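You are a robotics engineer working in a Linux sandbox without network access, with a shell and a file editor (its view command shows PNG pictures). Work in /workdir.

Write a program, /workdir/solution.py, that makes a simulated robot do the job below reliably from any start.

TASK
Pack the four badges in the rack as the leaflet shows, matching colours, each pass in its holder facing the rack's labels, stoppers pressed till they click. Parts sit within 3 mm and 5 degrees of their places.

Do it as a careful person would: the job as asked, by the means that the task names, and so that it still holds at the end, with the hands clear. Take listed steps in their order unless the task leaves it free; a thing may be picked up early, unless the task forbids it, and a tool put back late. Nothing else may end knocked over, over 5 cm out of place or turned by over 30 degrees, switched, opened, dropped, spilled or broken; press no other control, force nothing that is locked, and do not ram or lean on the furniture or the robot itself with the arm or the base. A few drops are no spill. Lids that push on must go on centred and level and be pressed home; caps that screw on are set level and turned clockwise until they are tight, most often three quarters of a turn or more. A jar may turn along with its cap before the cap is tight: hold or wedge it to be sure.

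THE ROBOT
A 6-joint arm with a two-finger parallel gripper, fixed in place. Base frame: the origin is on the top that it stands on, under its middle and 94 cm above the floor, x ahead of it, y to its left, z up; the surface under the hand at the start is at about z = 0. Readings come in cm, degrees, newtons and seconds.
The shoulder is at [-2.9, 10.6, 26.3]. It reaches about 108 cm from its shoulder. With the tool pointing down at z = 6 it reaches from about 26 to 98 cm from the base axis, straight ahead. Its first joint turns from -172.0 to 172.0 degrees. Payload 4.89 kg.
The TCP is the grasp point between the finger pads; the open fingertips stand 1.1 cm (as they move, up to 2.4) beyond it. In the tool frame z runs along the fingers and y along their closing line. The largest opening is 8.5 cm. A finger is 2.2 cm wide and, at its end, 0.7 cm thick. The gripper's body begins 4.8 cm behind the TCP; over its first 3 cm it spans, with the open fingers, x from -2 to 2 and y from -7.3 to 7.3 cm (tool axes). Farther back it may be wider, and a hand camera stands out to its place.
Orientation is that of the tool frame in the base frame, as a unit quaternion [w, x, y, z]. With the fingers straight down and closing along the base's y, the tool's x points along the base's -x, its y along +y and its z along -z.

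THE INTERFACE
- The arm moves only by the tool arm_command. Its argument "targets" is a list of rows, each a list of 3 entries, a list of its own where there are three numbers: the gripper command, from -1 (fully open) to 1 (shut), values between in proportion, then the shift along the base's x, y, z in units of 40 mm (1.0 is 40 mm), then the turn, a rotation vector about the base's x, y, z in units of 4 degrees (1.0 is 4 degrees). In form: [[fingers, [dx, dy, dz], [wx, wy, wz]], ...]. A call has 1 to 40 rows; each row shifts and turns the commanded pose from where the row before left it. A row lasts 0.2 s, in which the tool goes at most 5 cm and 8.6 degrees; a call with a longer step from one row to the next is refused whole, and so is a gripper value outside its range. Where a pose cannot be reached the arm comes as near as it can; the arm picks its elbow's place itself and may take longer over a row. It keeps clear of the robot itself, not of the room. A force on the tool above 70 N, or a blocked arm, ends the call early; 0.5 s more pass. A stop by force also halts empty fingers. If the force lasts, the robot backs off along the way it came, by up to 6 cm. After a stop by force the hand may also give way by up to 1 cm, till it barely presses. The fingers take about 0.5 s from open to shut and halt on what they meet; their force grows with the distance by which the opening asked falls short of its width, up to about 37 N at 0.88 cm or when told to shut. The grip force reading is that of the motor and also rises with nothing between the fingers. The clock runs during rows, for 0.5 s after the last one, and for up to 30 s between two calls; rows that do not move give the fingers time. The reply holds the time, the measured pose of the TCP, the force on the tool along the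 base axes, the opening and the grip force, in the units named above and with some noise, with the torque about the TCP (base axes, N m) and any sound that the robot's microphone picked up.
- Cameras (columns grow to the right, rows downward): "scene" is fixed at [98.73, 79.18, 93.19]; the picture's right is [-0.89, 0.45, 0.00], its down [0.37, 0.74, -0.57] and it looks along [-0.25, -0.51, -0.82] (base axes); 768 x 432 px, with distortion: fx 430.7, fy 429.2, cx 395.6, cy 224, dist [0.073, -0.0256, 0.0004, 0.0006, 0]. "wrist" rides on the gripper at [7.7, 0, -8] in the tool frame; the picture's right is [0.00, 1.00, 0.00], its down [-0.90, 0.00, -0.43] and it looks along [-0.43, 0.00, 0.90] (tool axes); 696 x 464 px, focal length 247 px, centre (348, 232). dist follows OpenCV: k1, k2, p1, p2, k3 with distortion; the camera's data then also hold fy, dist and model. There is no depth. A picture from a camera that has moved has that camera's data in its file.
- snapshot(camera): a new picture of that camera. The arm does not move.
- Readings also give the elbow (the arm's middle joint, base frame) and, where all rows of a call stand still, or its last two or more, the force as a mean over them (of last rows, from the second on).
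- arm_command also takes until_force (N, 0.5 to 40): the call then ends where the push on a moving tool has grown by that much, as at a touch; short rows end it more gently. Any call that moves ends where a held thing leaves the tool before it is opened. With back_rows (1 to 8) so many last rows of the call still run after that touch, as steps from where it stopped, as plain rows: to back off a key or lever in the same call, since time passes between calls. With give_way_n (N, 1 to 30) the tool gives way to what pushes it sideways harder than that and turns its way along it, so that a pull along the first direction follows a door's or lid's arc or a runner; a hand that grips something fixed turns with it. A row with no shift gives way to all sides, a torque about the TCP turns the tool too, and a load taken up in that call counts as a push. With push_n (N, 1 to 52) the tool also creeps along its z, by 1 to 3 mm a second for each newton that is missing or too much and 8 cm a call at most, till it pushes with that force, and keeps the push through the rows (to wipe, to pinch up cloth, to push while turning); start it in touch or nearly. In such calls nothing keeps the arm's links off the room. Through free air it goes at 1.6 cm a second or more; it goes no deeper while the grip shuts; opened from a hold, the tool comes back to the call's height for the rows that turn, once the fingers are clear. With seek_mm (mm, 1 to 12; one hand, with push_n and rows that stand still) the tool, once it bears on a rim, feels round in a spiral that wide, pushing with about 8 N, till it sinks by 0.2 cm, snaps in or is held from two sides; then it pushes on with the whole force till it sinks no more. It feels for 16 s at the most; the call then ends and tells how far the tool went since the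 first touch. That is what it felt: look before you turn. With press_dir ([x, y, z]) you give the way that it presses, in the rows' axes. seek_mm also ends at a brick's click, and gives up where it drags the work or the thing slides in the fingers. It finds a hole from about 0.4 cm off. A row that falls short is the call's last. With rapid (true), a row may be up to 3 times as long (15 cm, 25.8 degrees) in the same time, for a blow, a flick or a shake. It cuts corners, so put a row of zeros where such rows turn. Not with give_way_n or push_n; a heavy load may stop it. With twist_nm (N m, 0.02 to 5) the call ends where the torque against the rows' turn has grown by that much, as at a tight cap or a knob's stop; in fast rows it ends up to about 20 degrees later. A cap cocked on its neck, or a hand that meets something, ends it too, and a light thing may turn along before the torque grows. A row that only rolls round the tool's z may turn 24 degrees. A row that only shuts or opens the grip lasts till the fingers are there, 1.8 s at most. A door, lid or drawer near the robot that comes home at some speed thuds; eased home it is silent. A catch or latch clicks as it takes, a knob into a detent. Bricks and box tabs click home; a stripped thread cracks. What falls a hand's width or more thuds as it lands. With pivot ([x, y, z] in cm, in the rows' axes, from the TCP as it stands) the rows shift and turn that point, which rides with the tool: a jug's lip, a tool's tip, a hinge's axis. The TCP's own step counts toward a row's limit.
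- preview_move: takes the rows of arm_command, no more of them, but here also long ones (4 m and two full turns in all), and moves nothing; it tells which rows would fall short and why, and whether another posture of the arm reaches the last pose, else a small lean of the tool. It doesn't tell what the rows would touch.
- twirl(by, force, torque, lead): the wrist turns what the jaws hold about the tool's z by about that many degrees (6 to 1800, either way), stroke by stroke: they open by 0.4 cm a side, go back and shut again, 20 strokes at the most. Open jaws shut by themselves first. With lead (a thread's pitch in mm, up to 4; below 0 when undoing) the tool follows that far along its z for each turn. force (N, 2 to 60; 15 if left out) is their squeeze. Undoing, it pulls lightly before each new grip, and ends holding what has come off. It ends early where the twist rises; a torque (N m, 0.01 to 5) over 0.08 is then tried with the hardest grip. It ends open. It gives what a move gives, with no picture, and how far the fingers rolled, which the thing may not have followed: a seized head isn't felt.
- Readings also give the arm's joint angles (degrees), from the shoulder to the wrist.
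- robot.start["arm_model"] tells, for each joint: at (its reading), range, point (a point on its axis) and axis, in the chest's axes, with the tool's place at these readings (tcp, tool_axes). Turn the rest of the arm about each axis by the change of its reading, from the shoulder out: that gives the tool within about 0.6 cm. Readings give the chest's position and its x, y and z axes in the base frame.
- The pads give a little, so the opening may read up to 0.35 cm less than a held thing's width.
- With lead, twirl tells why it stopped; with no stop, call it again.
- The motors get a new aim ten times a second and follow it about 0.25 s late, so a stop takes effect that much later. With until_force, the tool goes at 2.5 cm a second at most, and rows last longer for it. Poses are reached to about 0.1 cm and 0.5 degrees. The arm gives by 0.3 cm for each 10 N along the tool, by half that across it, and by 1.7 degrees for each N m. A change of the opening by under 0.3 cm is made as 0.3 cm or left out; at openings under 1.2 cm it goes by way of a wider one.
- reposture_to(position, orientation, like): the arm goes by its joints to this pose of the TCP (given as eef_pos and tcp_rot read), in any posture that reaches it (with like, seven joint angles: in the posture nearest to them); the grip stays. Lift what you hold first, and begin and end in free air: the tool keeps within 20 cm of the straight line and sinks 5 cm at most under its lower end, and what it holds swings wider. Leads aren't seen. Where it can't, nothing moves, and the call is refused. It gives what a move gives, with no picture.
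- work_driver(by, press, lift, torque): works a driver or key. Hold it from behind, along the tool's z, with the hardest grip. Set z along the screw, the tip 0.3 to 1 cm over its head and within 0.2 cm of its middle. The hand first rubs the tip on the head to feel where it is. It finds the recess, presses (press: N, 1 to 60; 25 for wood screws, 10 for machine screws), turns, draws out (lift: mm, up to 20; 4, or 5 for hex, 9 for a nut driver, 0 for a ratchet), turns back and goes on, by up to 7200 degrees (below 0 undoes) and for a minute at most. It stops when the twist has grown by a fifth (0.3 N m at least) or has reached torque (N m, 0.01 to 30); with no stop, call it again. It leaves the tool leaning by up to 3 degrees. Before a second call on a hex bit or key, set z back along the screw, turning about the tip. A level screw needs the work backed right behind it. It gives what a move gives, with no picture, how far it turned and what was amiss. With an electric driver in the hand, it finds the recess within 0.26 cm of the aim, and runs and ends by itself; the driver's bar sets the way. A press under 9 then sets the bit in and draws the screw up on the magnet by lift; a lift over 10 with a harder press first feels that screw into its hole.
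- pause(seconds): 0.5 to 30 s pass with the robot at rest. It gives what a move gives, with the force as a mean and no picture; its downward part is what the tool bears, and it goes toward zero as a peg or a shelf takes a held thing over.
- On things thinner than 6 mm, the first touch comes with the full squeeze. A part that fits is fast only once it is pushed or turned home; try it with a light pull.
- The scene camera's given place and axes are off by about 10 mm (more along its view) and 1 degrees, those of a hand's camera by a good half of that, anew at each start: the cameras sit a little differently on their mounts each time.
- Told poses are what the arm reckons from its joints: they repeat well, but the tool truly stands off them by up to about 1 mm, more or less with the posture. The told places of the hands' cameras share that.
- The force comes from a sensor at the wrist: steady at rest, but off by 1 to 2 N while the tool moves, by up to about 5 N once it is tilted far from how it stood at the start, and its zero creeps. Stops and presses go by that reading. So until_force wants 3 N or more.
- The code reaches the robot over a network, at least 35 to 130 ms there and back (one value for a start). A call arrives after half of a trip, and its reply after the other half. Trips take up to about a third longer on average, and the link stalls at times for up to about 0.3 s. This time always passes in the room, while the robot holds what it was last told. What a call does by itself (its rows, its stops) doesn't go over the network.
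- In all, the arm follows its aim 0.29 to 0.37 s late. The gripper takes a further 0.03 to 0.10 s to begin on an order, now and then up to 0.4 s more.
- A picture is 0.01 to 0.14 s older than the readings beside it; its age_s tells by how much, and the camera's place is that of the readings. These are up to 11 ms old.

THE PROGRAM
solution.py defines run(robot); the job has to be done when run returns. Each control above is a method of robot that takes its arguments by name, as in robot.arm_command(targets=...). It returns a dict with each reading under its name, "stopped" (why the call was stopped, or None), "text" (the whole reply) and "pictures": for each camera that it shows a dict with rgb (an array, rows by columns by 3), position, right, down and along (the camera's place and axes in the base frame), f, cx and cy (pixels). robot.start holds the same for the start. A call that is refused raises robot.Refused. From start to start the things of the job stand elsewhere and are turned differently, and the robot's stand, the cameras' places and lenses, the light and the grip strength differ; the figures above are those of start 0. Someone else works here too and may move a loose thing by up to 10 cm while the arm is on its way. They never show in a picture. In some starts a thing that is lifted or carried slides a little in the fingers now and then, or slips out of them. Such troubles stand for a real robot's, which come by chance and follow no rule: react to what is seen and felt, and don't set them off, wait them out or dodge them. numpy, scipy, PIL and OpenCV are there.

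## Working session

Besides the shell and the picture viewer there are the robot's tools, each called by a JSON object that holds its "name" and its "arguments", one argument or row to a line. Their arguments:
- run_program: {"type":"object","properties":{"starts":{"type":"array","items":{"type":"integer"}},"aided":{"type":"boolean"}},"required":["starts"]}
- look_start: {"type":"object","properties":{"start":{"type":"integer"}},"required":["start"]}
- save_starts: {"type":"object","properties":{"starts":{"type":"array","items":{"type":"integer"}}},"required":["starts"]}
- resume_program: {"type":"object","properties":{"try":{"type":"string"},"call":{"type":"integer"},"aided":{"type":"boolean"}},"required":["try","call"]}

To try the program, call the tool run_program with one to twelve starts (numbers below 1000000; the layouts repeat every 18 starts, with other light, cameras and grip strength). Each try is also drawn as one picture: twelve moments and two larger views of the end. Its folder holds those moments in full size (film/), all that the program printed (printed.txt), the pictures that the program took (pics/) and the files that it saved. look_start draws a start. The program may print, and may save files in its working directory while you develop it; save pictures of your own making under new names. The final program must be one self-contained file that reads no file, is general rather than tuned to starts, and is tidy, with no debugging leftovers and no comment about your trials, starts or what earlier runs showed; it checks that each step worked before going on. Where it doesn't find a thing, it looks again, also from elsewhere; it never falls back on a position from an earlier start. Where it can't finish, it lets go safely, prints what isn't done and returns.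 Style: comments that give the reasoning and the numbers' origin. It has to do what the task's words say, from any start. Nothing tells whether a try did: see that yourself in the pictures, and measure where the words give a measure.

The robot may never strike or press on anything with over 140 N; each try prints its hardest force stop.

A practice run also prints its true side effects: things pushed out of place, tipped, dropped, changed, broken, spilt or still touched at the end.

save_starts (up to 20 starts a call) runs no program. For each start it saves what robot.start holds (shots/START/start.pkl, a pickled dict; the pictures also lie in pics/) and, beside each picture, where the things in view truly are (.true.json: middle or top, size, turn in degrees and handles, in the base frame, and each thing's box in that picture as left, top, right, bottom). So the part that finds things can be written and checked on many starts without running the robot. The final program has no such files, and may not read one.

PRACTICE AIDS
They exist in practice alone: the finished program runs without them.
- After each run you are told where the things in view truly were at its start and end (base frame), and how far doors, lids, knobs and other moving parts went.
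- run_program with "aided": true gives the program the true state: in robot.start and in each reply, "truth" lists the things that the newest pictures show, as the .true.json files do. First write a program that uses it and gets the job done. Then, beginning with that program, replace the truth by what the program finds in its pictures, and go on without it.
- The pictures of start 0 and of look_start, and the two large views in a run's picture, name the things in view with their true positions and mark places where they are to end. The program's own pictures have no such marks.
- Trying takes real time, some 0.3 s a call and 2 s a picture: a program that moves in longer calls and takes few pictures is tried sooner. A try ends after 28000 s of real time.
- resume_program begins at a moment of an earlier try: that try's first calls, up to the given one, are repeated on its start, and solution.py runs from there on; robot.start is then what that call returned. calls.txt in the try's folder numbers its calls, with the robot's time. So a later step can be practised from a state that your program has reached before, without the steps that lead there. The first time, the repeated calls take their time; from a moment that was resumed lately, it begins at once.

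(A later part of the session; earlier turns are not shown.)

```bash
cd /workdir; cat src/c_vision.py src/d_reach.py
```

```text
# --------------------------------------------------------------------------------- seeing

def finger_tip(opening):
    """How far the fingertips stand beyond the TCP: they swing on 5.7 cm links."""
    return np.sqrt(5.715 ** 2 - (opening / 2 - 0.49) ** 2) - 3.3 + 0.1 * opening / 8.5


def hand_blocks(opening):
    """The gripper in the tool frame: pad, finger and links of each side, and the palm."""
    tip, y = finger_tip(opening), opening / 2
    side = [((-1.1, y, tip - 3.75), (1.1, y + 0.7, tip)),
            ((-1.35, y + 0.4, tip - 6.0), (1.35, y + 1.5, tip - 1.3)),
            ((-1.35, y + 0.4, tip - 6.0), (1.35, y + 3.0, tip - 4.0)),
            ((-2.0, y - 0.3, tip - 8.0), (2.0, y + 3.3, tip - 4.9)),
            ((-2.0, 0.0, -9.0), (2.0, 5.8 + 0.3 * y, -4.8))]
    mirrored = [((a[0], -b[1], a[2]), (b[0], -a[1], b[2])) for a, b in side]
    return np.array(side + mirrored + [((-3.8, -3.8, -9.0), (2.0, 3.8, -4.8))])


def corners_of(low, high):
    return np.array(list(itertools.product(*zip(low, high))))


class Mount:
    """Where the wrist camera sits on the tool: as the robot tells it, and as measured."""

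    def __init__(self, start):
        picture, model = start["pictures"]["wrist"], start["arm_model"]
        tool = pose_of(np.add(model["tcp"], start["chest position"]), model["tool_axes"])
        self.told = inv(tool) @ camera_pose(picture)
        # One reading's turn is rough; the camera's axes on the tool are known to be these.
        self.told[:3, :3] = (turn(y=-25.45) @ turn(z=90))[:3, :3]
        self.true = self.told.copy()
        self.margin = 30                # px kept clear round the gripper until it is calibrated


def camera_pose(picture):
    return pose_of(picture["position"], [picture["right"], picture["down"], picture["along"]])


class View:
    """A wrist picture, with the tool's pose and the opening at which it was taken."""

    def __init__(self, picture, opening, mount):
        self.rgb, self.opening, self.mount = picture["rgb"], opening, mount
        self.tool = camera_pose(picture) @ inv(mount.told)
        self.f = picture["f"]
        self.centre = np.array([picture["cx"], picture["cy"]]) - 0.5    # pixel middles are whole
        # The square root evens out the grain between light and dark.
        self.image = cv2.GaussianBlur(np.sqrt(self.rgb.astype(np.float32) + 4), (0, 0), 0.6)
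        rows = cv2.blur(self.image, (1, 5))
        self.grain = float(np.median(np.linalg.norm(np.diff(rows[::3], axis=1), axis=2)))
        self._free = None

    @property
    def camera(self):
        return self.tool @ self.mount.true

    def pixels(self, in_camera):
        return in_camera[..., :2] / np.maximum(in_camera[..., 2:], 0.5) * self.f + self.centre

    def project(self, points):
        return self.pixels(apply(inv(self.camera), points))

    @property
    def free(self):
        """1 where the picture shows the room and not the gripper."""
        if self._free is None or self._free[0] != self.mount.margin:
            mask = np.zeros(self.rgb.shape[:2], np.uint8)
            for low, high in hand_blocks(self.opening):
                uv = self.pixels(apply(inv(self.mount.true), corners_of(low, high)))
                cv2.fillConvexPoly(mask, cv2.convexHull(np.round(uv).astype(np.int32)), 1)
            mask = cv2.distanceTransform(1 - mask, cv2.DIST_L2, 3) > self.mount.margin
            mask[:4] = mask[-4:] = mask[:, :4] = mask[:, -4:] = False
            self._free = self.mount.margin, mask.astype(np.uint8)
        return self._free[1]

    def in_sight(self, points, hiders):
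        """Which points are hidden from the camera by none of the (pose, blocks)."""
        seen = np.ones(len(points), bool)
        for pose, blocks in hiders:
            if len(blocks) and seen.any():
                back = inv(pose)
                seen[seen] = ~blocked(apply(back, points[seen]), apply(back, self.camera[:3, 3]), blocks)
        return seen

    def shows(self, points, hiders=()):
        """Which points lie in the picture, hidden neither by the gripper nor by the hiders."""
        in_camera = apply(inv(self.camera), points)
        u, v = np.round(self.pixels(in_camera)).astype(int).T
        rows, columns = self.free.shape
        seen = (in_camera[:, 2] > 2) & (self.free[v.clip(0, rows - 1), u.clip(0, columns - 1)] > 0)
        seen[seen] = self.in_sight(points[seen], hiders)
        return seen

    def colours(self, points):
        return sample(self.image, self.project(points)[None])[0] ** 2

    def white(self):
        """The table's colour: that of the picture's lighter part."""
        colours = self.image[::4, ::4][self.free[::4, ::4] > 0] ** 2
        return np.median(colours[colours.sum(1) >= np.percentile(colours.sum(1), 50)], 0)

    def edges(self):
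        """Each pixel's edge as its strength, 0 to 1, times the cosine and sine of twice its direction."""
        edges = doubled_slopes(self.image, 0.05 + self.grain)
        return cv2.GaussianBlur(np.dstack([edges.real, edges.imag]), (0, 0), 1.0) * self.free[..., None]

    def woodness(self):
        """0 to 1.  Wood's log(red / green) lies about 0.2 above that of the table and the floor."""
        warm = cv2.GaussianBlur(2 * np.log(self.image[..., 0] / self.image[..., 1]), (0, 0), 1)
        return np.clip((warm - np.median(warm[self.free > 0]) - 0.06) / 0.07, 0, 1)


def sample(image, uv, how=cv2.INTER_LINEAR):
    uv = uv.astype(np.float32)
    return cv2.remap(image, uv[..., 0], uv[..., 1], how, borderMode=cv2.BORDER_REPLICATE)


def doubled_slopes(image, faint):
    """exp(2i * direction) of the image's slope, fading out where that is under faint."""
    slope = cv2.Sobel(image, -1, 1, 0, scale=1 / 8) + 1j * cv2.Sobel(image, -1, 0, 1, scale=1 / 8)
    doubled = (slope ** 2).sum(2)
    return doubled / (np.abs(doubled) + faint ** 2)


def blocked(points, eye, blocks):
    """Whether the sight lines from the points to the eye pass through any of the blocks."""
    rays = eye - points
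    rays[np.abs(rays) < 1e-9] = 1e-9
    blocks = np.asarray(blocks, float)
    a = (blocks[:, 0] + 0.03 - points[:, None]) / rays[:, None]
    b = (blocks[:, 1] - 0.03 - points[:, None]) / rays[:, None]
    enter, leave = np.minimum(a, b).max(2), np.maximum(a, b).min(2)
    return ((leave > enter) & (leave > 0) & (enter < 1)).any(1)


def nearest_edges(view, uv, tangent, reach):
    """For each pixel the normal, the way along it to the likeliest edge, and a weight, 0 to 1."""
    normal = np.c_[-tangent[:, 1], tangent[:, 0]]
    steps = np.arange(-reach - 1, reach + 1.01, 0.5)
    across = uv[:, None] + normal[:, None] * steps[:, None]
    profile = sum(sample(view.image, across + k * tangent[:, None], cv2.INTER_CUBIC) for k in range(-2, 3)) / 5
    slope, steps = np.linalg.norm(profile[:, 2:] - profile[:, :-2], axis=2), steps[1:-1]
    middle = slope[:, 1:-1]
    merit = middle * np.exp(-0.5 * (steps[1:-1] / (0.6 * reach)) ** 2)
    merit *= (middle >= slope[:, 2:]) & (middle > slope[:, :-2])
    row, best = np.arange(len(uv)), merit.argmax(1) + 1
    a, b, c = (slope[row, best + k] for k in (-1, 0, 1))
    offset = steps[best] + 0.25 * (a - c) / np.minimum(a - 2 * b + c, -1e-6)
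    weight = np.clip((b - 2 * view.grain) / (0.15 + 2 * view.grain), 0, 1) * (merit.max(1) > 0)
    return normal, np.where(weight > 0, offset, 0), weight


Match = collections.namedtuple("Match", "view points tangents normal edge weight")


def match_edges(view, shape, pose, reach, hiders=()):
    """The shape's visible points, each with the picture's edge next to it (or None)."""
    points = apply(pose, shape.points)
    uv = view.project(points)
    along = view.project(points + 0.1 * shape.tangents @ pose[:3, :3].T) - uv
    length = np.linalg.norm(along, axis=1)
    seen = view.shows(points, [(pose, shape.blocks), *hiders]) & (length > 0.1)
    if not seen.any():
        return None
    normal, offset, weight = nearest_edges(view, uv[seen], along[seen] / length[seen, None], reach)
    return Match(view, shape.points[seen], shape.tangents[seen], normal, uv[seen] + normal * offset[:, None], weight)


def misfit(match, pose):
    """Pixel distances from the edges, and how they change with the thing's and the camera's pose."""
    view, points, _, normal, edge, _ = match
    to_camera = inv(view.camera) @ pose
    c = apply(to_camera, points)
    pull = np.c_[normal, -(normal * c[:, :2]).sum(1) / c[:, 2]] * (view.f / c[:, 2:])
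    own, degree = pull @ to_camera[:3, :3], np.pi / 180
    slopes = np.c_[own, np.cross(points, own) * degree, -pull, np.cross(pull, c) * degree]
    return ((view.pixels(c) - edge) * normal).sum(1), slopes


def settle(matches, pose, doubt, spread, moved):
    """Robust Gauss-Newton steps on the pose and, with twelve doubts, on the camera's mount too.

    doubt holds how unsure the first guess is (cm and degrees, in the thing's axes; 0 is fixed),
    spread the pixel distance at which an edge counts half, moved the corrections so far.
    """
    free = np.flatnonzero(doubt)
    stiffness = 1 / np.asarray(doubt, float)[free] ** 2
    for _ in range(3):
        errors, slopes = (np.concatenate(part) for part in zip(*(misfit(m, pose) for m in matches)))
        weight = np.concatenate([m.weight for m in matches]) / (1 + (errors / spread) ** 2)
        slopes, change = slopes[:, free], np.zeros(12)
        change[free] = -np.linalg.solve(slopes.T @ (slopes * weight[:, None]) + np.diag(stiffness),
                                        slopes.T @ (weight * errors) + stiffness * moved[free])
        moved += change
        pose = pose @ shift(*change[:3]) @ turn(*change[3:6])
        if len(doubt) > 6:
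            mount = matches[0].view.mount
            mount.true = mount.true @ shift(*change[6:9]) @ turn(*change[9:])
    return pose


ON_TABLE = (1.0, 1.0, 0, 0, 0, 5.0)     # doubts of a thing that can only slide and turn
CALIBRATION = ON_TABLE + (0.3,) * 6     # the same, and those of the camera's mount
NEAR, FAR = (3.5, 4), (13, 24)          # cm and degrees to search: for a thing left alone, and one that was moved
FOUND, SURE = 0.4, 0.55                 # the least support of a fit: where a thing is expected, and anywhere


class Fit:
    """A shape's pose refined on the edges in some views.

    support is the share of its visible points that lie on an edge: the lesser of the shares
    along and across it, since a thing that has slid along itself still matches its long edges.
    """

    def __init__(self, views, shape, pose, doubt=ON_TABLE, reaches=(3, 2, 2), hiders=()):
        self.pose, self.support, self.matches = pose, 0.0, []
        moved = np.zeros(12)
        for reach in reaches:
            matches = [m for m in (match_edges(v, shape, self.pose, reach, hiders) for v in views) if m]
            if not matches:
                return
            self.pose = settle(matches, self.pose, doubt, 0.2 * reach, moved)
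        hits = np.concatenate([m.weight * (np.abs(misfit(m, self.pose)[0]) < 1) for m in matches])
        along = np.concatenate([np.abs(m.tangents[:, 0]) > 0.7 for m in matches])
        self.support = min(hits[part].sum() / max(part.sum(), 6) for part in (along, ~along))
        self.matches = matches


def edge_field(views, origin, cell, size, z, wooden, hiders):
    """The edges in the level plane z as a map: strength times exp(2i * direction)."""
    y, x = np.mgrid[:size[0], :size[1]]
    grid = np.dstack([origin[0] + cell * x, origin[1] + cell * y, np.full(size, z)])
    field, total = np.zeros(size, np.complex64), np.full(size, 1e-9, np.float32)
    for view in views:
        uv = view.project(grid)
        coarse = grid[::4, ::4]
        seen = view.shows(coarse.reshape(-1, 3), hiders).reshape(coarse.shape[:2])
        if not seen.any():
            continue
        seen = np.repeat(np.repeat(seen, 4, 0), 4, 1)[:size[0], :size[1]] & (sample(view.free, uv) > 0)
        distance = np.linalg.norm(grid - view.camera[:3, 3], axis=2)
        blur = 0.4 * cell * view.f / distance[seen].min(initial=100)
        image = sample(cv2.GaussianBlur(view.image, (0, 0), blur), uv)
        edges = doubled_slopes(image, 0.4 if wooden else 0.12)
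        if wooden:
            edges *= sample(cv2.dilate(view.woodness(), np.ones((5, 5))), uv)
        weight = seen * (50 / distance) ** 3
        field += edges * weight
        total += weight
    return field / total


def search(views, shape, centre, radius, yaws, count, cell=0.4, wooden=False, hiders=(), showing=()):
    """The likeliest poses of a shape on the table, by correlating its level edges with the views'.

    showing tells for each view which of the shape's points it would show, where that is known.
    """
    points, tangents = shape.points, shape.tangents
    extent = np.linalg.norm(points[:, :2], axis=1).max()
    size = (cv2.getOptimalDFTSize(int(2 * (radius + extent) / cell) + 2),) * 2
    origin = np.asarray(centre[:2]) - cell * (size[0] // 2)
    heights = np.where(np.abs(tangents[:, 2]) < 1e-6, points[:, 2].round(2), np.nan)
    groups = [([view], seen) for view, seen in zip(views, showing)] or [(views, True)]
    layers = [(seen & (heights == z), fft.fft2(edge_field(group, origin, cell, size, z, wooden, hiders)))
              for group, seen in groups for z in np.unique(heights[heights >= 0])]
    best, best_yaw = np.full(size, -1.0), np.zeros(size)
    for yaw in yaws:
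        column, row = np.round(apply(turn(z=yaw), points)[:, :2] / cell).astype(int).T
        normal = -((tangents[:, 0] + 1j * tangents[:, 1]) * np.exp(1j * np.radians(yaw))) ** 2
        product = 0
        for here, spectrum in layers:
            stencil = np.zeros(size, np.complex64)
            np.add.at(stencil, (row[here], column[here]), normal[here])
            product = product + spectrum * fft.fft2(stencil).conj()
        score = fft.ifft2(product).real / max(sum(here.sum() for here, _ in layers), 1)
        best_yaw[score > best] = yaw
        best = np.maximum(best, score)
    y, x = np.mgrid[:size[0], :size[1]] * cell + origin[::-1, None, None]
    best[np.hypot(x - centre[0], y - centre[1]) > radius] = -1
    found = []
    for _ in range(count):
        at = np.unravel_index(best.argmax(), size)
        found.append((best[at], flat(x[at], y[at], best_yaw[at])))
        best[np.hypot(x - x[at], y - y[at]) < (3 * cell if showing else 2.0)] = -1
    return found


def locate(views, shape, pose, radius, spin, hiders, wooden=True):
    """The best fit of a shape within a radius and a turn of a pose; hiders(pose) tells what hides it.

    Edges side by side trap a fit that starts 0.3 cm off, so it starts from several likely places,
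    and again from all round the best of them.
    """
    def best(guesses, *fits):
        # A rack that is one pocket off fits as well as the true one, but it explains fewer edges.
        return max([*fits, *(Fit(views, shape, guess, hiders=hiders(guess)) for guess in guesses)],
                   key=lambda fit: fit.support * sum(len(match.points) for match in fit.matches))

    cell = 0.15 if radius < 5 else 0.3
    yaws = yaw_of(pose) + np.arange(-spin, spin + 0.1, 6 * cell)
    showing = [view.in_sight(apply(pose, shape.points), [(pose, shape.blocks), *hiders(pose)]) for view in views]
    likely = search(views, shape, pose[:2, 3], radius, yaws, 6, cell, wooden, showing=showing)
    fit = best([pose] + [guess for _, guess in likely])
    for hop in (0.5, 0.25):
        fit = best((fit.pose @ shift(x, y) for x, y in itertools.product((0, -hop, hop), repeat=2)), fit)
    return fit


def relocate(views, shape, pose, hiders):
    """The best fit of a wooden shape that is only roughly known, or that someone may have moved."""
    return locate(views, shape, locate(views, shape, pose, *FAR, hiders).pose, *NEAR, hiders)


def confirm(view, shape, pose, hiders, wooden=True):
    """The pose, slightly corrected, if one close view bears it out; None if that view leaves a doubt."""
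    fit = Fit([view], shape, pose, (0.08, 0.08, 0, 0, 0, 0.5), hiders=hiders(pose))
    # From close up few edges show, and a false fit may gain up to 0.2 on the true one.
    rival = max(locate([view], shape, pose, *reach, hiders, wooden).support for reach in (NEAR, FAR))
    log('check', xyy(inv(pose) @ fit.pose), round(rival, 2), round(fit.support, 2))  #DBG
    return fit.pose if fit.support > max(FOUND, rival - 0.22) else None


def wood_map(views, origin, cell, size):
    """The wood that the views show, from above, at about the height of the rack's walls."""
    y, x = np.mgrid[:size[0], :size[1]]
    grid = np.dstack([origin[0] + cell * x, origin[1] + cell * y, np.full(size, 2.5)])
    wood, total = np.zeros(size, np.float32), np.full(size, 1e-9, np.float32)
    for view in views:
        in_camera = apply(inv(view.camera), grid)
        uv = view.pixels(in_camera)
        steepness = view.camera[2, 3] / np.linalg.norm(in_camera, axis=2)
        weight = (in_camera[..., 2] > 2) * sample(view.free, uv, cv2.INTER_NEAREST) * steepness ** 8
        wood += weight * sample(view.woodness(), uv)
        total += weight
    return wood / total


def rough_rack(views):
    """(score, pose) of the rack, as the only bar of wood 42 cm long with bare table round it.

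    A whole rack scores over 0.9 from above and over 0.55 from afar; other wood, seen from afar, up to 0.75.
    """
    origin, cell = (-40, -110), 0.6
    wood = wood_map(views, origin, cell, (366, 260))
    y, x = np.mgrid[-43:44, -43:44] * cell
    best, pose = 0.0, None
    for yaw in range(0, 180, 3):
        along, across = np.abs(apply(turn(z=-yaw), np.dstack([x, y, 0 * x]))[..., :2]).transpose(2, 0, 1)
        bar = (along < 21) & (across < 2.2)
        ring = (along < 24) & (across < 7) & ((along > 22) | (across > 4.5))
        score = cv2.filter2D(wood, -1, (bar / bar.sum() - ring / ring.sum()).astype(np.float32))
        row, column = np.unravel_index(score.argmax(), score.shape)
        if score[row, column] > best:
            best, pose = score[row, column], flat(origin[0] + cell * column, origin[1] + cell * row, yaw)
    return best, pose


def fit_leaflet(views, pose):
    board = pose @ LEAFLET_LEAN, [block(0, -0.3, 20, 0.2, 1, 29)]   # from behind it hides its own lines
    return Fit(views, LEAFLET, pose, (2, 2, 0, 0, 0, 3), (6, 4, 3, 2), [board])


def calibrate(views, rack, leeway):
    """Measures the camera's mount on the rack, seen with the hand turned in different ways.

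    Each view first finds the rack by itself, within leeway of the given pose; then one rack pose
    and one mount have to explain the edges of all of them.  Returns that joint fit.
    """
    matches = []
    for view in views:
        if view.shows(apply(rack, RACK.points)).mean() > 0.4:
            (_, pose), = search([view], RACK, rack[:2, 3], leeway, yaw_of(rack) + np.arange(-5, 6), 1, wooden=True)
            fit = Fit([view], RACK, pose, (1, 1, 1, 0, 0, 3), (4, 3, 2))
            if fit.support > 0.4:
                matches += fit.matches
    if len(matches) < 2:
        raise Trouble("the rack shows in too few pictures to calibrate the camera")
    moved = np.zeros(12)
    for spread in (20, 4, 1):
        rack = settle(matches, rack, CALIBRATION, spread, moved)
    views[0].mount.margin = 5
    return Fit([match.view for match in matches], RACK, rack, CALIBRATION, (3, 2, 2))


def squarely(views, pose, points, normal, hiders):
    """The views of a flat patch on a thing, as (view, weight, points, which show); a close look weighs about 1."""
    points, normal = apply(pose, points), pose[:3, :3] @ normal
    for view in views:
        sight = view.camera[:3, 3] - points.reshape(-1, 3).mean(0)
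        distance = np.linalg.norm(sight)
        seen = view.shows(points.reshape(-1, 3), hiders).reshape(points.shape[:-1])
        if seen.mean() > 0.6 and sight @ normal > 0.28 * distance:
            yield view, sight @ normal / distance * (35 / distance) ** 3, points, seen


def tint(views, pose, points, normal, hiders):
    """The colour of a flat patch against the table's, as (weight, log ratios) for each view of it."""
    return [(weight, np.log(np.median(view.colours(points[seen]), 0) / view.white))
            for view, weight, points, seen in squarely(views, pose, points, normal, hiders)]


def pattern(views, pose, lines, hiders):
    """How much the log colour varies along some lines on a face, as (weight, spread) for each full view of it."""
    return [(weight, np.log([view.colours(line) for line in points]).std(1).mean())
            for view, weight, points, seen in squarely(views, pose, lines, (0, 1, 0), hiders) if seen.all()]

# ------------------------------------------------------------------------------- reaching

# The arm's build, read off robot.start["arm_model"]: where its first two axes cross, its
# links' lengths and the ranges of its six joints, each less a few degrees.
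SHOULDER = np.array([6.0, 0.0, 26.3])
UPPER_ARM, FOREARM, WRIST_SIDE, WRIST_OUT, HAND = 42.5, 39.2, 13.4, 10.0, 24.2
JOINT_RANGES = np.array([(-168, 168), (-93, 110), (8, 162), (-64, 271), (15, 165), (-174, 174)])


def reach_of(pose):
    return np.linalg.norm(pose[:3, 3] - SHOULDER)


def azimuth_of(pose):
    return np.degrees(np.arctan2(pose[1, 3], pose[0, 3] - SHOULDER[0]))


def cross(a, b):
    return np.array([a[1] * b[2] - a[2] * b[1], a[2] * b[0] - a[0] * b[2], a[0] * b[1] - a[1] * b[0]])


def forward(joints):
    """The tool's pose at these joint angles, and the links as (from, to, radius)."""
    base, shoulder, elbow, pitch, swing, roll = np.radians(joints)
    out = np.array([np.cos(base), np.sin(base), 0])
    side = cross(UP, out)
    bend = SHOULDER + UPPER_ARM * (out * np.sin(shoulder) + UP * np.cos(shoulder))
    wrist = bend + FOREARM * (out * np.sin(shoulder + elbow) + UP * np.cos(shoulder + elbow))
    link = out * np.cos(shoulder + elbow - pitch) - UP * np.sin(shoulder + elbow - pitch)
    z = side * np.cos(swing) + cross(side, link) * np.sin(swing)
    x = -link * np.cos(roll) + cross(link, z) * np.sin(roll)
    knuckle = wrist + WRIST_SIDE * side + WRIST_OUT * link
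    tool = shift(*knuckle + HAND * z)
    tool[:3, :3] = np.c_[x, cross(z, x), z]
    return tool, [(SHOULDER + 13.8 * side, bend + 13.8 * side, 4.5), (bend + 2 * side, bend + 15 * side, 5.8),
                  (bend, wrist, 3.9), (wrist - 1.3 * side, wrist + WRIST_SIDE * side, 4.0),
                  (knuckle - 12 * link, knuckle, 4.0), (knuckle - 2 * z, knuckle + 13.5 * z, 4.0)]


def inverse(tool):
    """The joint angles for a tool pose, elbow up as at the start; None if it is out of reach."""
    x, z = tool[:3, 0], tool[:3, 2]
    knuckle = tool[:3, 3] - HAND * z - SHOULDER
    radius = np.hypot(*knuckle[:2])
    if radius < WRIST_SIDE + 3:
        return None
    base = np.arctan2(knuckle[1], knuckle[0]) - np.arcsin(WRIST_SIDE / radius)
    out = np.array([np.cos(base), np.sin(base), 0])
    side = cross(UP, out)
    link = cross(z, side) / max(np.linalg.norm(cross(z, side)), 1e-9)
    a, b = (knuckle - WRIST_OUT * link) @ out, (knuckle - WRIST_OUT * link)[2]
    elbow = np.arccos(np.clip((a * a + b * b - UPPER_ARM ** 2 - FOREARM ** 2) / (2 * UPPER_ARM * FOREARM), -1, 1))
    shoulder = np.arctan2(a, b) - np.arctan2(FOREARM * np.sin(elbow), UPPER_ARM + FOREARM * np.cos(elbow))
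    joints = np.degrees([base, shoulder, elbow, shoulder + elbow - np.arctan2(-link[2], link @ out),
                         np.arccos(z @ side), np.arctan2(x @ cross(link, z), -x @ link)])
    return joints if ((joints > JOINT_RANGES[:, 0]) & (joints < JOINT_RANGES[:, 1])).all() else None


@functools.lru_cache(maxsize=None)
def hand_balls(opening):
    """The gripper and its camera as balls (x, y, z, radius) in the tool frame."""
    points = filled(hand_blocks(opening), 2.2)
    radius = np.where(points[:, 2] > -2.5, 0.0, 0.4)    # nothing to spare at the fingertips
    return np.vstack([np.c_[points, radius], [8.5, 0, -9.5, 3.8], [5.0, 0, -11.0, 3.5]])


# The robot's own plate and the mast on it, measured in pictures, and the table.
FIXTURES = [(np.eye(4), [block(0, -4, 15.5, 19, 0, 10.3), block(-9, -16, 5, 5, 0, 120),
                         block(0, 0, 300, 300, -9, 0)])]


class Room:
    """What the arm has to keep clear of, as (pose, blocks)."""

    def __init__(self, things):
        things = [(inv(pose), b) for pose, blocks in [*FIXTURES, *things] for b in blocks]
        self.turns = np.array([back[:3, :3].T for back, _ in things])
        self.middles = np.array([np.mean(b, 0) - back[:3, 3] for back, b in things])[:, None]
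        self.halves = np.array([np.subtract(b[1], b[0]) / 2 for _, b in things])[:, None]

    def distance(self, points):
        """How far each point is from the nearest thing; below 0 inside it."""
        outside = np.abs(points @ self.turns - self.middles) - self.halves
        return (np.linalg.norm(np.maximum(outside, 0), axis=2) + np.minimum(outside.max(2), 0)).min(0)

    def clearance(self, joints, opening, load=()):
        """The least distance from the arm, and from the points of its load, to anything."""
        tool, links = forward(joints)
        hand = np.vstack([hand_balls(opening), np.c_[np.reshape(load, (-1, 3)), np.zeros(len(load))]])
        points, radii = [apply(tool, hand[:, :3])], [hand[:, 3]]
        column = np.linalg.norm(points[0] - points[0].clip([*SHOULDER[:2], 0], SHOULDER), axis=1) - 8
        for a, b, radius in links:
            points.append(np.linspace(a, b, 2 + int(np.linalg.norm(b - a) / 2.5)))
            radii.append(np.full(len(points[-1]), radius))
        return min((self.distance(np.vstack(points)) - np.concatenate(radii)).min(), (column - radii[0]).min())

    def swings(self, bases, spare=0.3):
        """Whether the shoulder's housing stays clear while the first joint turns through these angles.

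        It sticks out 22 cm to the arm's left, at the height of the leaflet's top.
        """
        angles = np.radians(np.linspace(min(bases), max(bases), 2 + int(np.ptp(bases) / 3)) + 90)
        return self.distance(SHOULDER + 15.8 * np.c_[np.cos(angles), np.sin(angles), 0 * angles]).min() > 6 + spare

    def admits(self, tools, opening, spare=0.3):
        """Whether the arm reaches all these tool poses, touching nothing, with travel left for corrections."""
        joints = [inverse(tool) for tool in tools]
        if any(q is None for q in joints):
            return False
        travel_left = np.minimum(joints - JOINT_RANGES[:, 0], JOINT_RANGES[:, 1] - joints)
        return ((travel_left > (4, 4, 9, 4, 10, 4)).all() and np.ptp(joints, axis=0)[5] < 150
                and all(self.clearance(q, opening) > spare for q in joints) and self.swings([q[0] for q in joints]))


def grasps(hold, most):
    """Tool poses, in the thing's frame, for a grip on its top edge; the upright ones first.

    A grip on the faces leaves the hand free to lean in their plane, which adds up to 14 cm of reach.
    """
    for lean in sorted(range(-most, most + 1, 5), key=abs):
        corner = 1.1 * abs(np.sin(np.radians(lean)))    # a leaning fingertip's corner goes lower
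        for flip in (0, 180):
            yield (shift(z=hold.top - hold.depth + corner) @ turn(y=lean) @ turn(z=flip) @ DOWN
                   @ shift(z=-finger_tip(hold.width)))


def grasps_fallen(kind):
    """(tool pose in the part's frame, hold) for a fallen part, the handiest first: on its faces from
    a side edge, or across its width from a face.  The hand leans from the part's top by 40 degrees or more."""
    leans = sorted(range(40, 141, 10), key=lambda lean: abs(lean - 58))
    ways = [(kind.hold, 90, kind.size[0] - kind.hold.depth)]
    if kind in ACROSS:
        ways.append((ACROSS[kind], 0, ACROSS[kind].top - ACROSS[kind].depth))
    for (hold, bearing, tips), share, lean in itertools.product(ways, (0.74, 0.9, 0.42, 0.16), leans):
        corner = 1.1 * abs(np.cos(np.radians(lean)))
        for side, flip in itertools.product((0, 180), repeat=2):
            yield (turn(z=bearing + side) @ shift(0, tips + corner, share * kind.size[2]) @ turn(x=-lean)
                   @ turn(z=90 + flip) @ DOWN @ shift(z=-finger_tip(hold.width))), hold
```

```bash
cd /workdir; cat src/dd_fallen.py src/e_arm.py
```

```text
# ------------------------------------------------------------------- seeing a fallen part

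def on_edges(views, points, tangents):
    """How well each point, of rows of them, lies on an edge along its tangent in all views: up to 1."""
    total = count = 0
    for view in views:
        uv = view.project(points)
        way = unit(view.project(points + 0.1 * tangents) - uv) @ (1, -1j)
        total = total - (sample(view.edges, uv) @ (1, 1j) * way ** 2).real
        count = count + sample(view.free, uv)
    return total / np.maximum(count, 2.5)       # two views can agree by chance


def straight_edges(view, things):
    """The rays to both ends of each straight edge in a view, less the edges of the known things."""
    grey = np.uint8(np.clip(view.image.mean(2) * 15, 0, 255))
    lines = cv2.createLineSegmentDetector(quant=0.7).detect(grey)[0].reshape(-1, 2, 2)
    lines = lines[(np.linalg.norm(lines[:, 0] - lines[:, 1], axis=1) > 12) & sample(view.free, lines).all(1)]
    rays = np.dstack([(lines - view.centre) / view.f, np.ones((len(lines), 2))]) @ view.camera[:3, :3].T
    eye = view.camera[:3, 3]
    for pose, blocks in things:
        normal = unit(np.cross(rays[:, 0], rays[:, 1]))
        known = ~view.in_sight(eye + 150 * rays.mean(1), [(pose, np.add(blocks, [[-0.5], [0.5]]))])
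        known &= np.abs(normal @ pose[:3, :3]).min(1) < 0.04
        if len(blocks) > 4:             # the rack and the stands are modelled edge for edge
            corners = unit(apply(pose, [corners_of(*b) for b in blocks]) - eye)
            known &= ((np.abs(corners @ normal.T) < 0.008).sum(1) > 1).any(0)
        rays = rays[~known]
    return rays


def distinct(rows, scores, room, spare, count):
    """Indices of the best rows of points that lie mostly clear of the known things, and apart."""
    kept = []
    for k in np.argsort(-scores):
        if (len(kept) < count and (room.distance(rows[k]) > spare).mean() > 0.6
                and all(np.linalg.norm((rows[k] - rows[other]).mean(0)) > 0.6 for other in kept)):
            kept.append(k)
    return kept


def loose_edges(views, things, centre, radius):
    """The ends, in space, of edges that many views agree on and that belong to no known thing."""
    found = [np.zeros((0, 2, 3))]
    seen = [(view.camera[:3, 3], straight_edges(view, things)) for view in views]
    for (eye, rays), (other_eye, others) in itertools.permutations(seen, 2):
        # Each edge in one view is cut with the plane of each edge in the other.
        normal = unit(np.cross(others[:, 0], others[:, 1]))
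        slant = np.einsum("aek,bk->abe", rays, normal) + 1e-12
        ends = eye + rays[:, None] * ((normal @ (other_eye - eye))[:, None] / slant)[..., None]
        middle, length = ends.mean(2), np.linalg.norm(ends[:, :, 0] - ends[:, :, 1], axis=2)
        overlap = np.einsum("abek,bk->abe", np.cross(others, (middle - other_eye)[:, :, None]), normal) * (1, -1) > 0
        sound = overlap & (np.abs(slant) > 0.1) & (ends[..., 2] > 0) & (ends[..., 2] < 15)
        found.append(ends[sound.all(2) & (length > 2.5) & (length < 12.5)
                          & (np.linalg.norm(middle - centre, axis=2) < radius)])
    ends = np.concatenate(found)[:30000]        # the most rows that OpenCV samples at once
    if not len(ends):
        return ends
    rows, way = np.linspace(ends[:, 0], ends[:, 1], 12, axis=1)[:, 1:-1], ends[:, 1:] - ends[:, :1]
    scores = on_edges(views, rows, unit(way)).mean(1) * np.linalg.norm(way, axis=(1, 2)) ** 0.25
    return ends[distinct(rows, scores, Room(things), 0.1, 40)]


def guess_fallen(views, kind, things, centre, radius):
    """Likely poses of a part: it is laid against each loose edge and swung round it."""
    half_x, half_y, height = (3.5, 0, BUNDLE.size[2]) if kind is BUNDLE else kind.size
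    swings = np.array([turn(x=angle) @ corner for angle in range(0, 360, 8)
                       for corner in (shift(half_x, half_y), shift(half_x, -half_y), turn(y=90) @ shift(half_x))])
    edges = loose_edges(views, things, centre, radius)
    poses = np.reshape([pose_of(a, [b - a, np.cross(UP, b - a), np.cross(b - a, np.cross(UP, b - a))]) @ swings
                        for a, b in [*edges, *edges[:, ::-1]]], (-1, 4, 4))
    if not len(poses):
        return []
    shape = Shape(face_outline(half_x, 0, 0, height)) if kind is BUNDLE else FALLEN[kind]
    turns, along = poses[:, :3, :3].swapaxes(1, 2), np.abs(shape.tangents[::2, 0]) > 0.7
    rows = shape.points[::2] @ turns + poses[:, None, :3, 3]
    hits = on_edges(views, rows, shape.tangents[::2] @ turns)
    resting = np.abs(rows[..., 2].min(1) - 2) < 2.5     # on the table, a stand or the rack's walls
    scores = (hits[:, along].mean(1) + hits[:, ~along].mean(1)) * resting
    return [pose @ end for pose in poses[distinct(rows, scores, Room(things), -0.2, 25)]
            for end in (np.eye(4), upended(kind))]


def upended(kind):
    return shift(z=kind.size[2]) @ turn(y=180)


def fit_fallen(views, kind, guesses, room, hiders, likeness):
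    """(merit, pose) of the best fit in all six freedoms.  A fit loses merit for what is hidden
    of it, for reaching into other things or hanging in the air, and by likeness(pose), 0 to 1."""
    shape, middle = FALLEN[kind], shift(z=kind.size[2] / 2)

    def judged(guess):
        fit = Fit(views, shape, guess, (1, 1, 1, 10, 10, 10), (4, 3, 2, 2), hiders)
        shown = sum(len(match.points) for match in fit.matches) / len(views) / len(shape.points)
        distance = room.distance(apply(fit.pose, shape.points))
        rests = (distance > -0.15).mean() * (distance.min() < 0.6)
        return fit.support * np.sqrt(shown) * rests * likeness(fit.pose), fit.pose

    fits = [judged(guess) for guess in guesses]
    # Edges side by side trap a fit, so the best ones start again from a little way off.
    for nudges in np.random.default_rng(0).normal(0, (0.25,) * 3 + (4,) * 3, (2, 5, 6)):
        fits += [judged(pose @ middle @ shift(*nudge[:3]) @ turn(*nudge[3:]) @ inv(middle))
                 for _, pose in sorted(fits, key=lambda fit: -fit[0])[:4] for nudge in nudges]
    return max(fits, key=lambda fit: fit[0], default=(0, None))

# --------------------------------------------------------------------------------- moving

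def perch(tool, height):
    """The joints for this tool pose raised to a height, and drawn in if that is out of reach."""
    inward = np.r_[SHOULDER[:2] - tool[:2, 3], 0]
    for share in (0, 0.03, 0.06, 0.1, 0.15, 0.2, 0.3, -0.2, -0.5):
        joints = inverse(shift(*inward * share) @ raised(tool, max(height - tool[2, 3], 0)))
        if joints is not None:
            return joints
    return None


def glide(start, goal):
    """Joint angles from start to goal, so close together that each step fits in one row."""
    probes = [forward(q)[0] for q in np.linspace(start, goal, 7)]
    rows = 6 * max(max(np.divide(gap(a, b), (4.0, 7.5))) for a, b in zip(probes, probes[1:]))
    return list(np.linspace(start, goal, 2 + int(rows))[1:])


class Arm:
    """The robot's moves and pictures, and its newest readings."""

    def __init__(self, robot):
        self.robot, self.reply, self.mount = robot, robot.start, Mount(robot.start)
        self.fingers, self.aim = -1.0, self.pose    # as commanded; each row counts from the aim
        self.held = 0.0                 # the width of what it holds
        self.load = ()                  # points all through that, in the tool frame
        self.blocked = False            # whether one of its links has met something

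    @property
    def pose(self):
        w, x, y, z = self.reply["tcp_rot"]
        return pose_of(self.reply["eef_pos"], Rotation.from_quat([x, y, z, w]).as_matrix().T)

    @property
    def joints(self):
        return np.delete(self.reply["joint angles"], 2)     # the third reading is a dummy

    @property
    def opening(self):
        return self.reply["width"]

    def follow(self, poses, rest=1, **options):
        """One row to each pose and some at rest.  Returns whether nothing stopped the arm."""
        rows = []
        for pose in poses:
            # The robot rounds each row to 0.01 cm; unless the aim does too, the errors add up.
            move, spin = (part.round(2) for part in step_between(self.aim, pose))
            rows.append([self.fingers, (move / 4).tolist(), (spin / 4).tolist()])
            self.aim = shift(*self.aim[:3, 3] + move) @ turn(*spin) @ shift(*-self.aim[:3, 3]) @ self.aim
        rows += [[self.fingers, [0, 0, 0], [0, 0, 0]]] * rest
        for first in range(0, len(rows), 40):
            try:
                self.reply = self.robot.arm_command(targets=rows[first:first + 40], **options)
            except self.robot.Refused as refusal:
                self.aim = self.pose
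                raise Trouble(f"a move was refused: {refusal}") from refusal
            log('cmd', len(rows), options, self.reply); in_hand(self)  #DBG
            if self.reply["stopped"]:
                self.aim = self.pose
                self.blocked |= "blocked" in self.reply["stopped"]
            if self.held and (self.opening < self.held / 2 or "left the tool" in (self.reply["stopped"] or "")):
                self.held, self.load = 0.0, ()
                raise Lost("a part slipped out of the fingers")
            if self.reply["stopped"]:
                return False
        log('      lag', *step_between(self.aim, self.pose))  #DBG
        if gap(self.aim, self.pose)[0] > 1.5:
            self.aim = self.pose
            raise Trouble("the arm fell short of its aim")
        # A third of what is left over is a steady offset between the aim and the arm; the rest is scatter.
        self.aim = between(self.aim, self.pose, 0.33)
        return True

    def straight(self, target, step=2.0, **options):
        start = self.aim
        rows = 1 + int(max(np.divide(gap(start, target), (step, 3 * step))))
        if self.follow([between(start, target, (k + 1) / rows) for k in range(rows)], **options):
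            return True
        if "on the row's line" in self.reply["stopped"]:    # a touch leaves the aim abreast of the tool
            way = step_between(start, target)[0]
            self.aim = between(start, target, step_between(start, self.pose)[0] @ way / (way @ way))
        return False

    def rise(self, height, step=2.0, **options):
        return self.straight(raised(self.aim, height), step, **options)

    def route(self, target, room):
        """Joint angles to the target: the direct way if it is clear, else over the top of things."""
        opening, load = np.ceil(self.opening * 2) / 2, self.load
        start, goal = self.joints, inverse(target)
        if goal is None:
            return None
        # The lagging arm cuts corners, so the way keeps 2 cm clear unless its ends have less.
        spare = min(2.0, *(room.clearance(q, opening, load) - 0.2 for q in (start, goal)))
        for height in (0, 22, 30, 38, 46, 56):
            stops = [start, *([perch(self.pose, height), perch(target, height)] if height else []), goal]
            if all(q is not None for q in stops):
                way = [q for a, b in zip(stops, stops[1:]) for q in glide(a, b)]
                halves = [(a + b) / 2 for a, b in zip([start, *way], way)]
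                if all(room.clearance(q, opening, load) > spare for q in way + halves):
                    return way
        return None

    def travel(self, target, room):
        way = self.route(target, room)
        if way is None:
            raise Trouble("no clear way for the arm")
        if not self.follow([forward(q)[0] for q in way[:-1]] + [target], rest=2):
            raise Trouble(f"stopped on the way: {self.reply['stopped']}")

    def grip(self, opening):
        self.fingers, self.held, self.load = float(np.clip(1 - opening / 4.25, -1, 1)), 0.0, ()
        self.follow([], rest=2)

    def look(self):
        shot = self.robot.snapshot(camera="wrist")  #DBG
        return keep(View(shot["pictures"]["wrist"], self.opening, self.mount), shot)  #DBG
        return View(self.robot.snapshot(camera="wrist")["pictures"]["wrist"], self.opening, self.mount)
```

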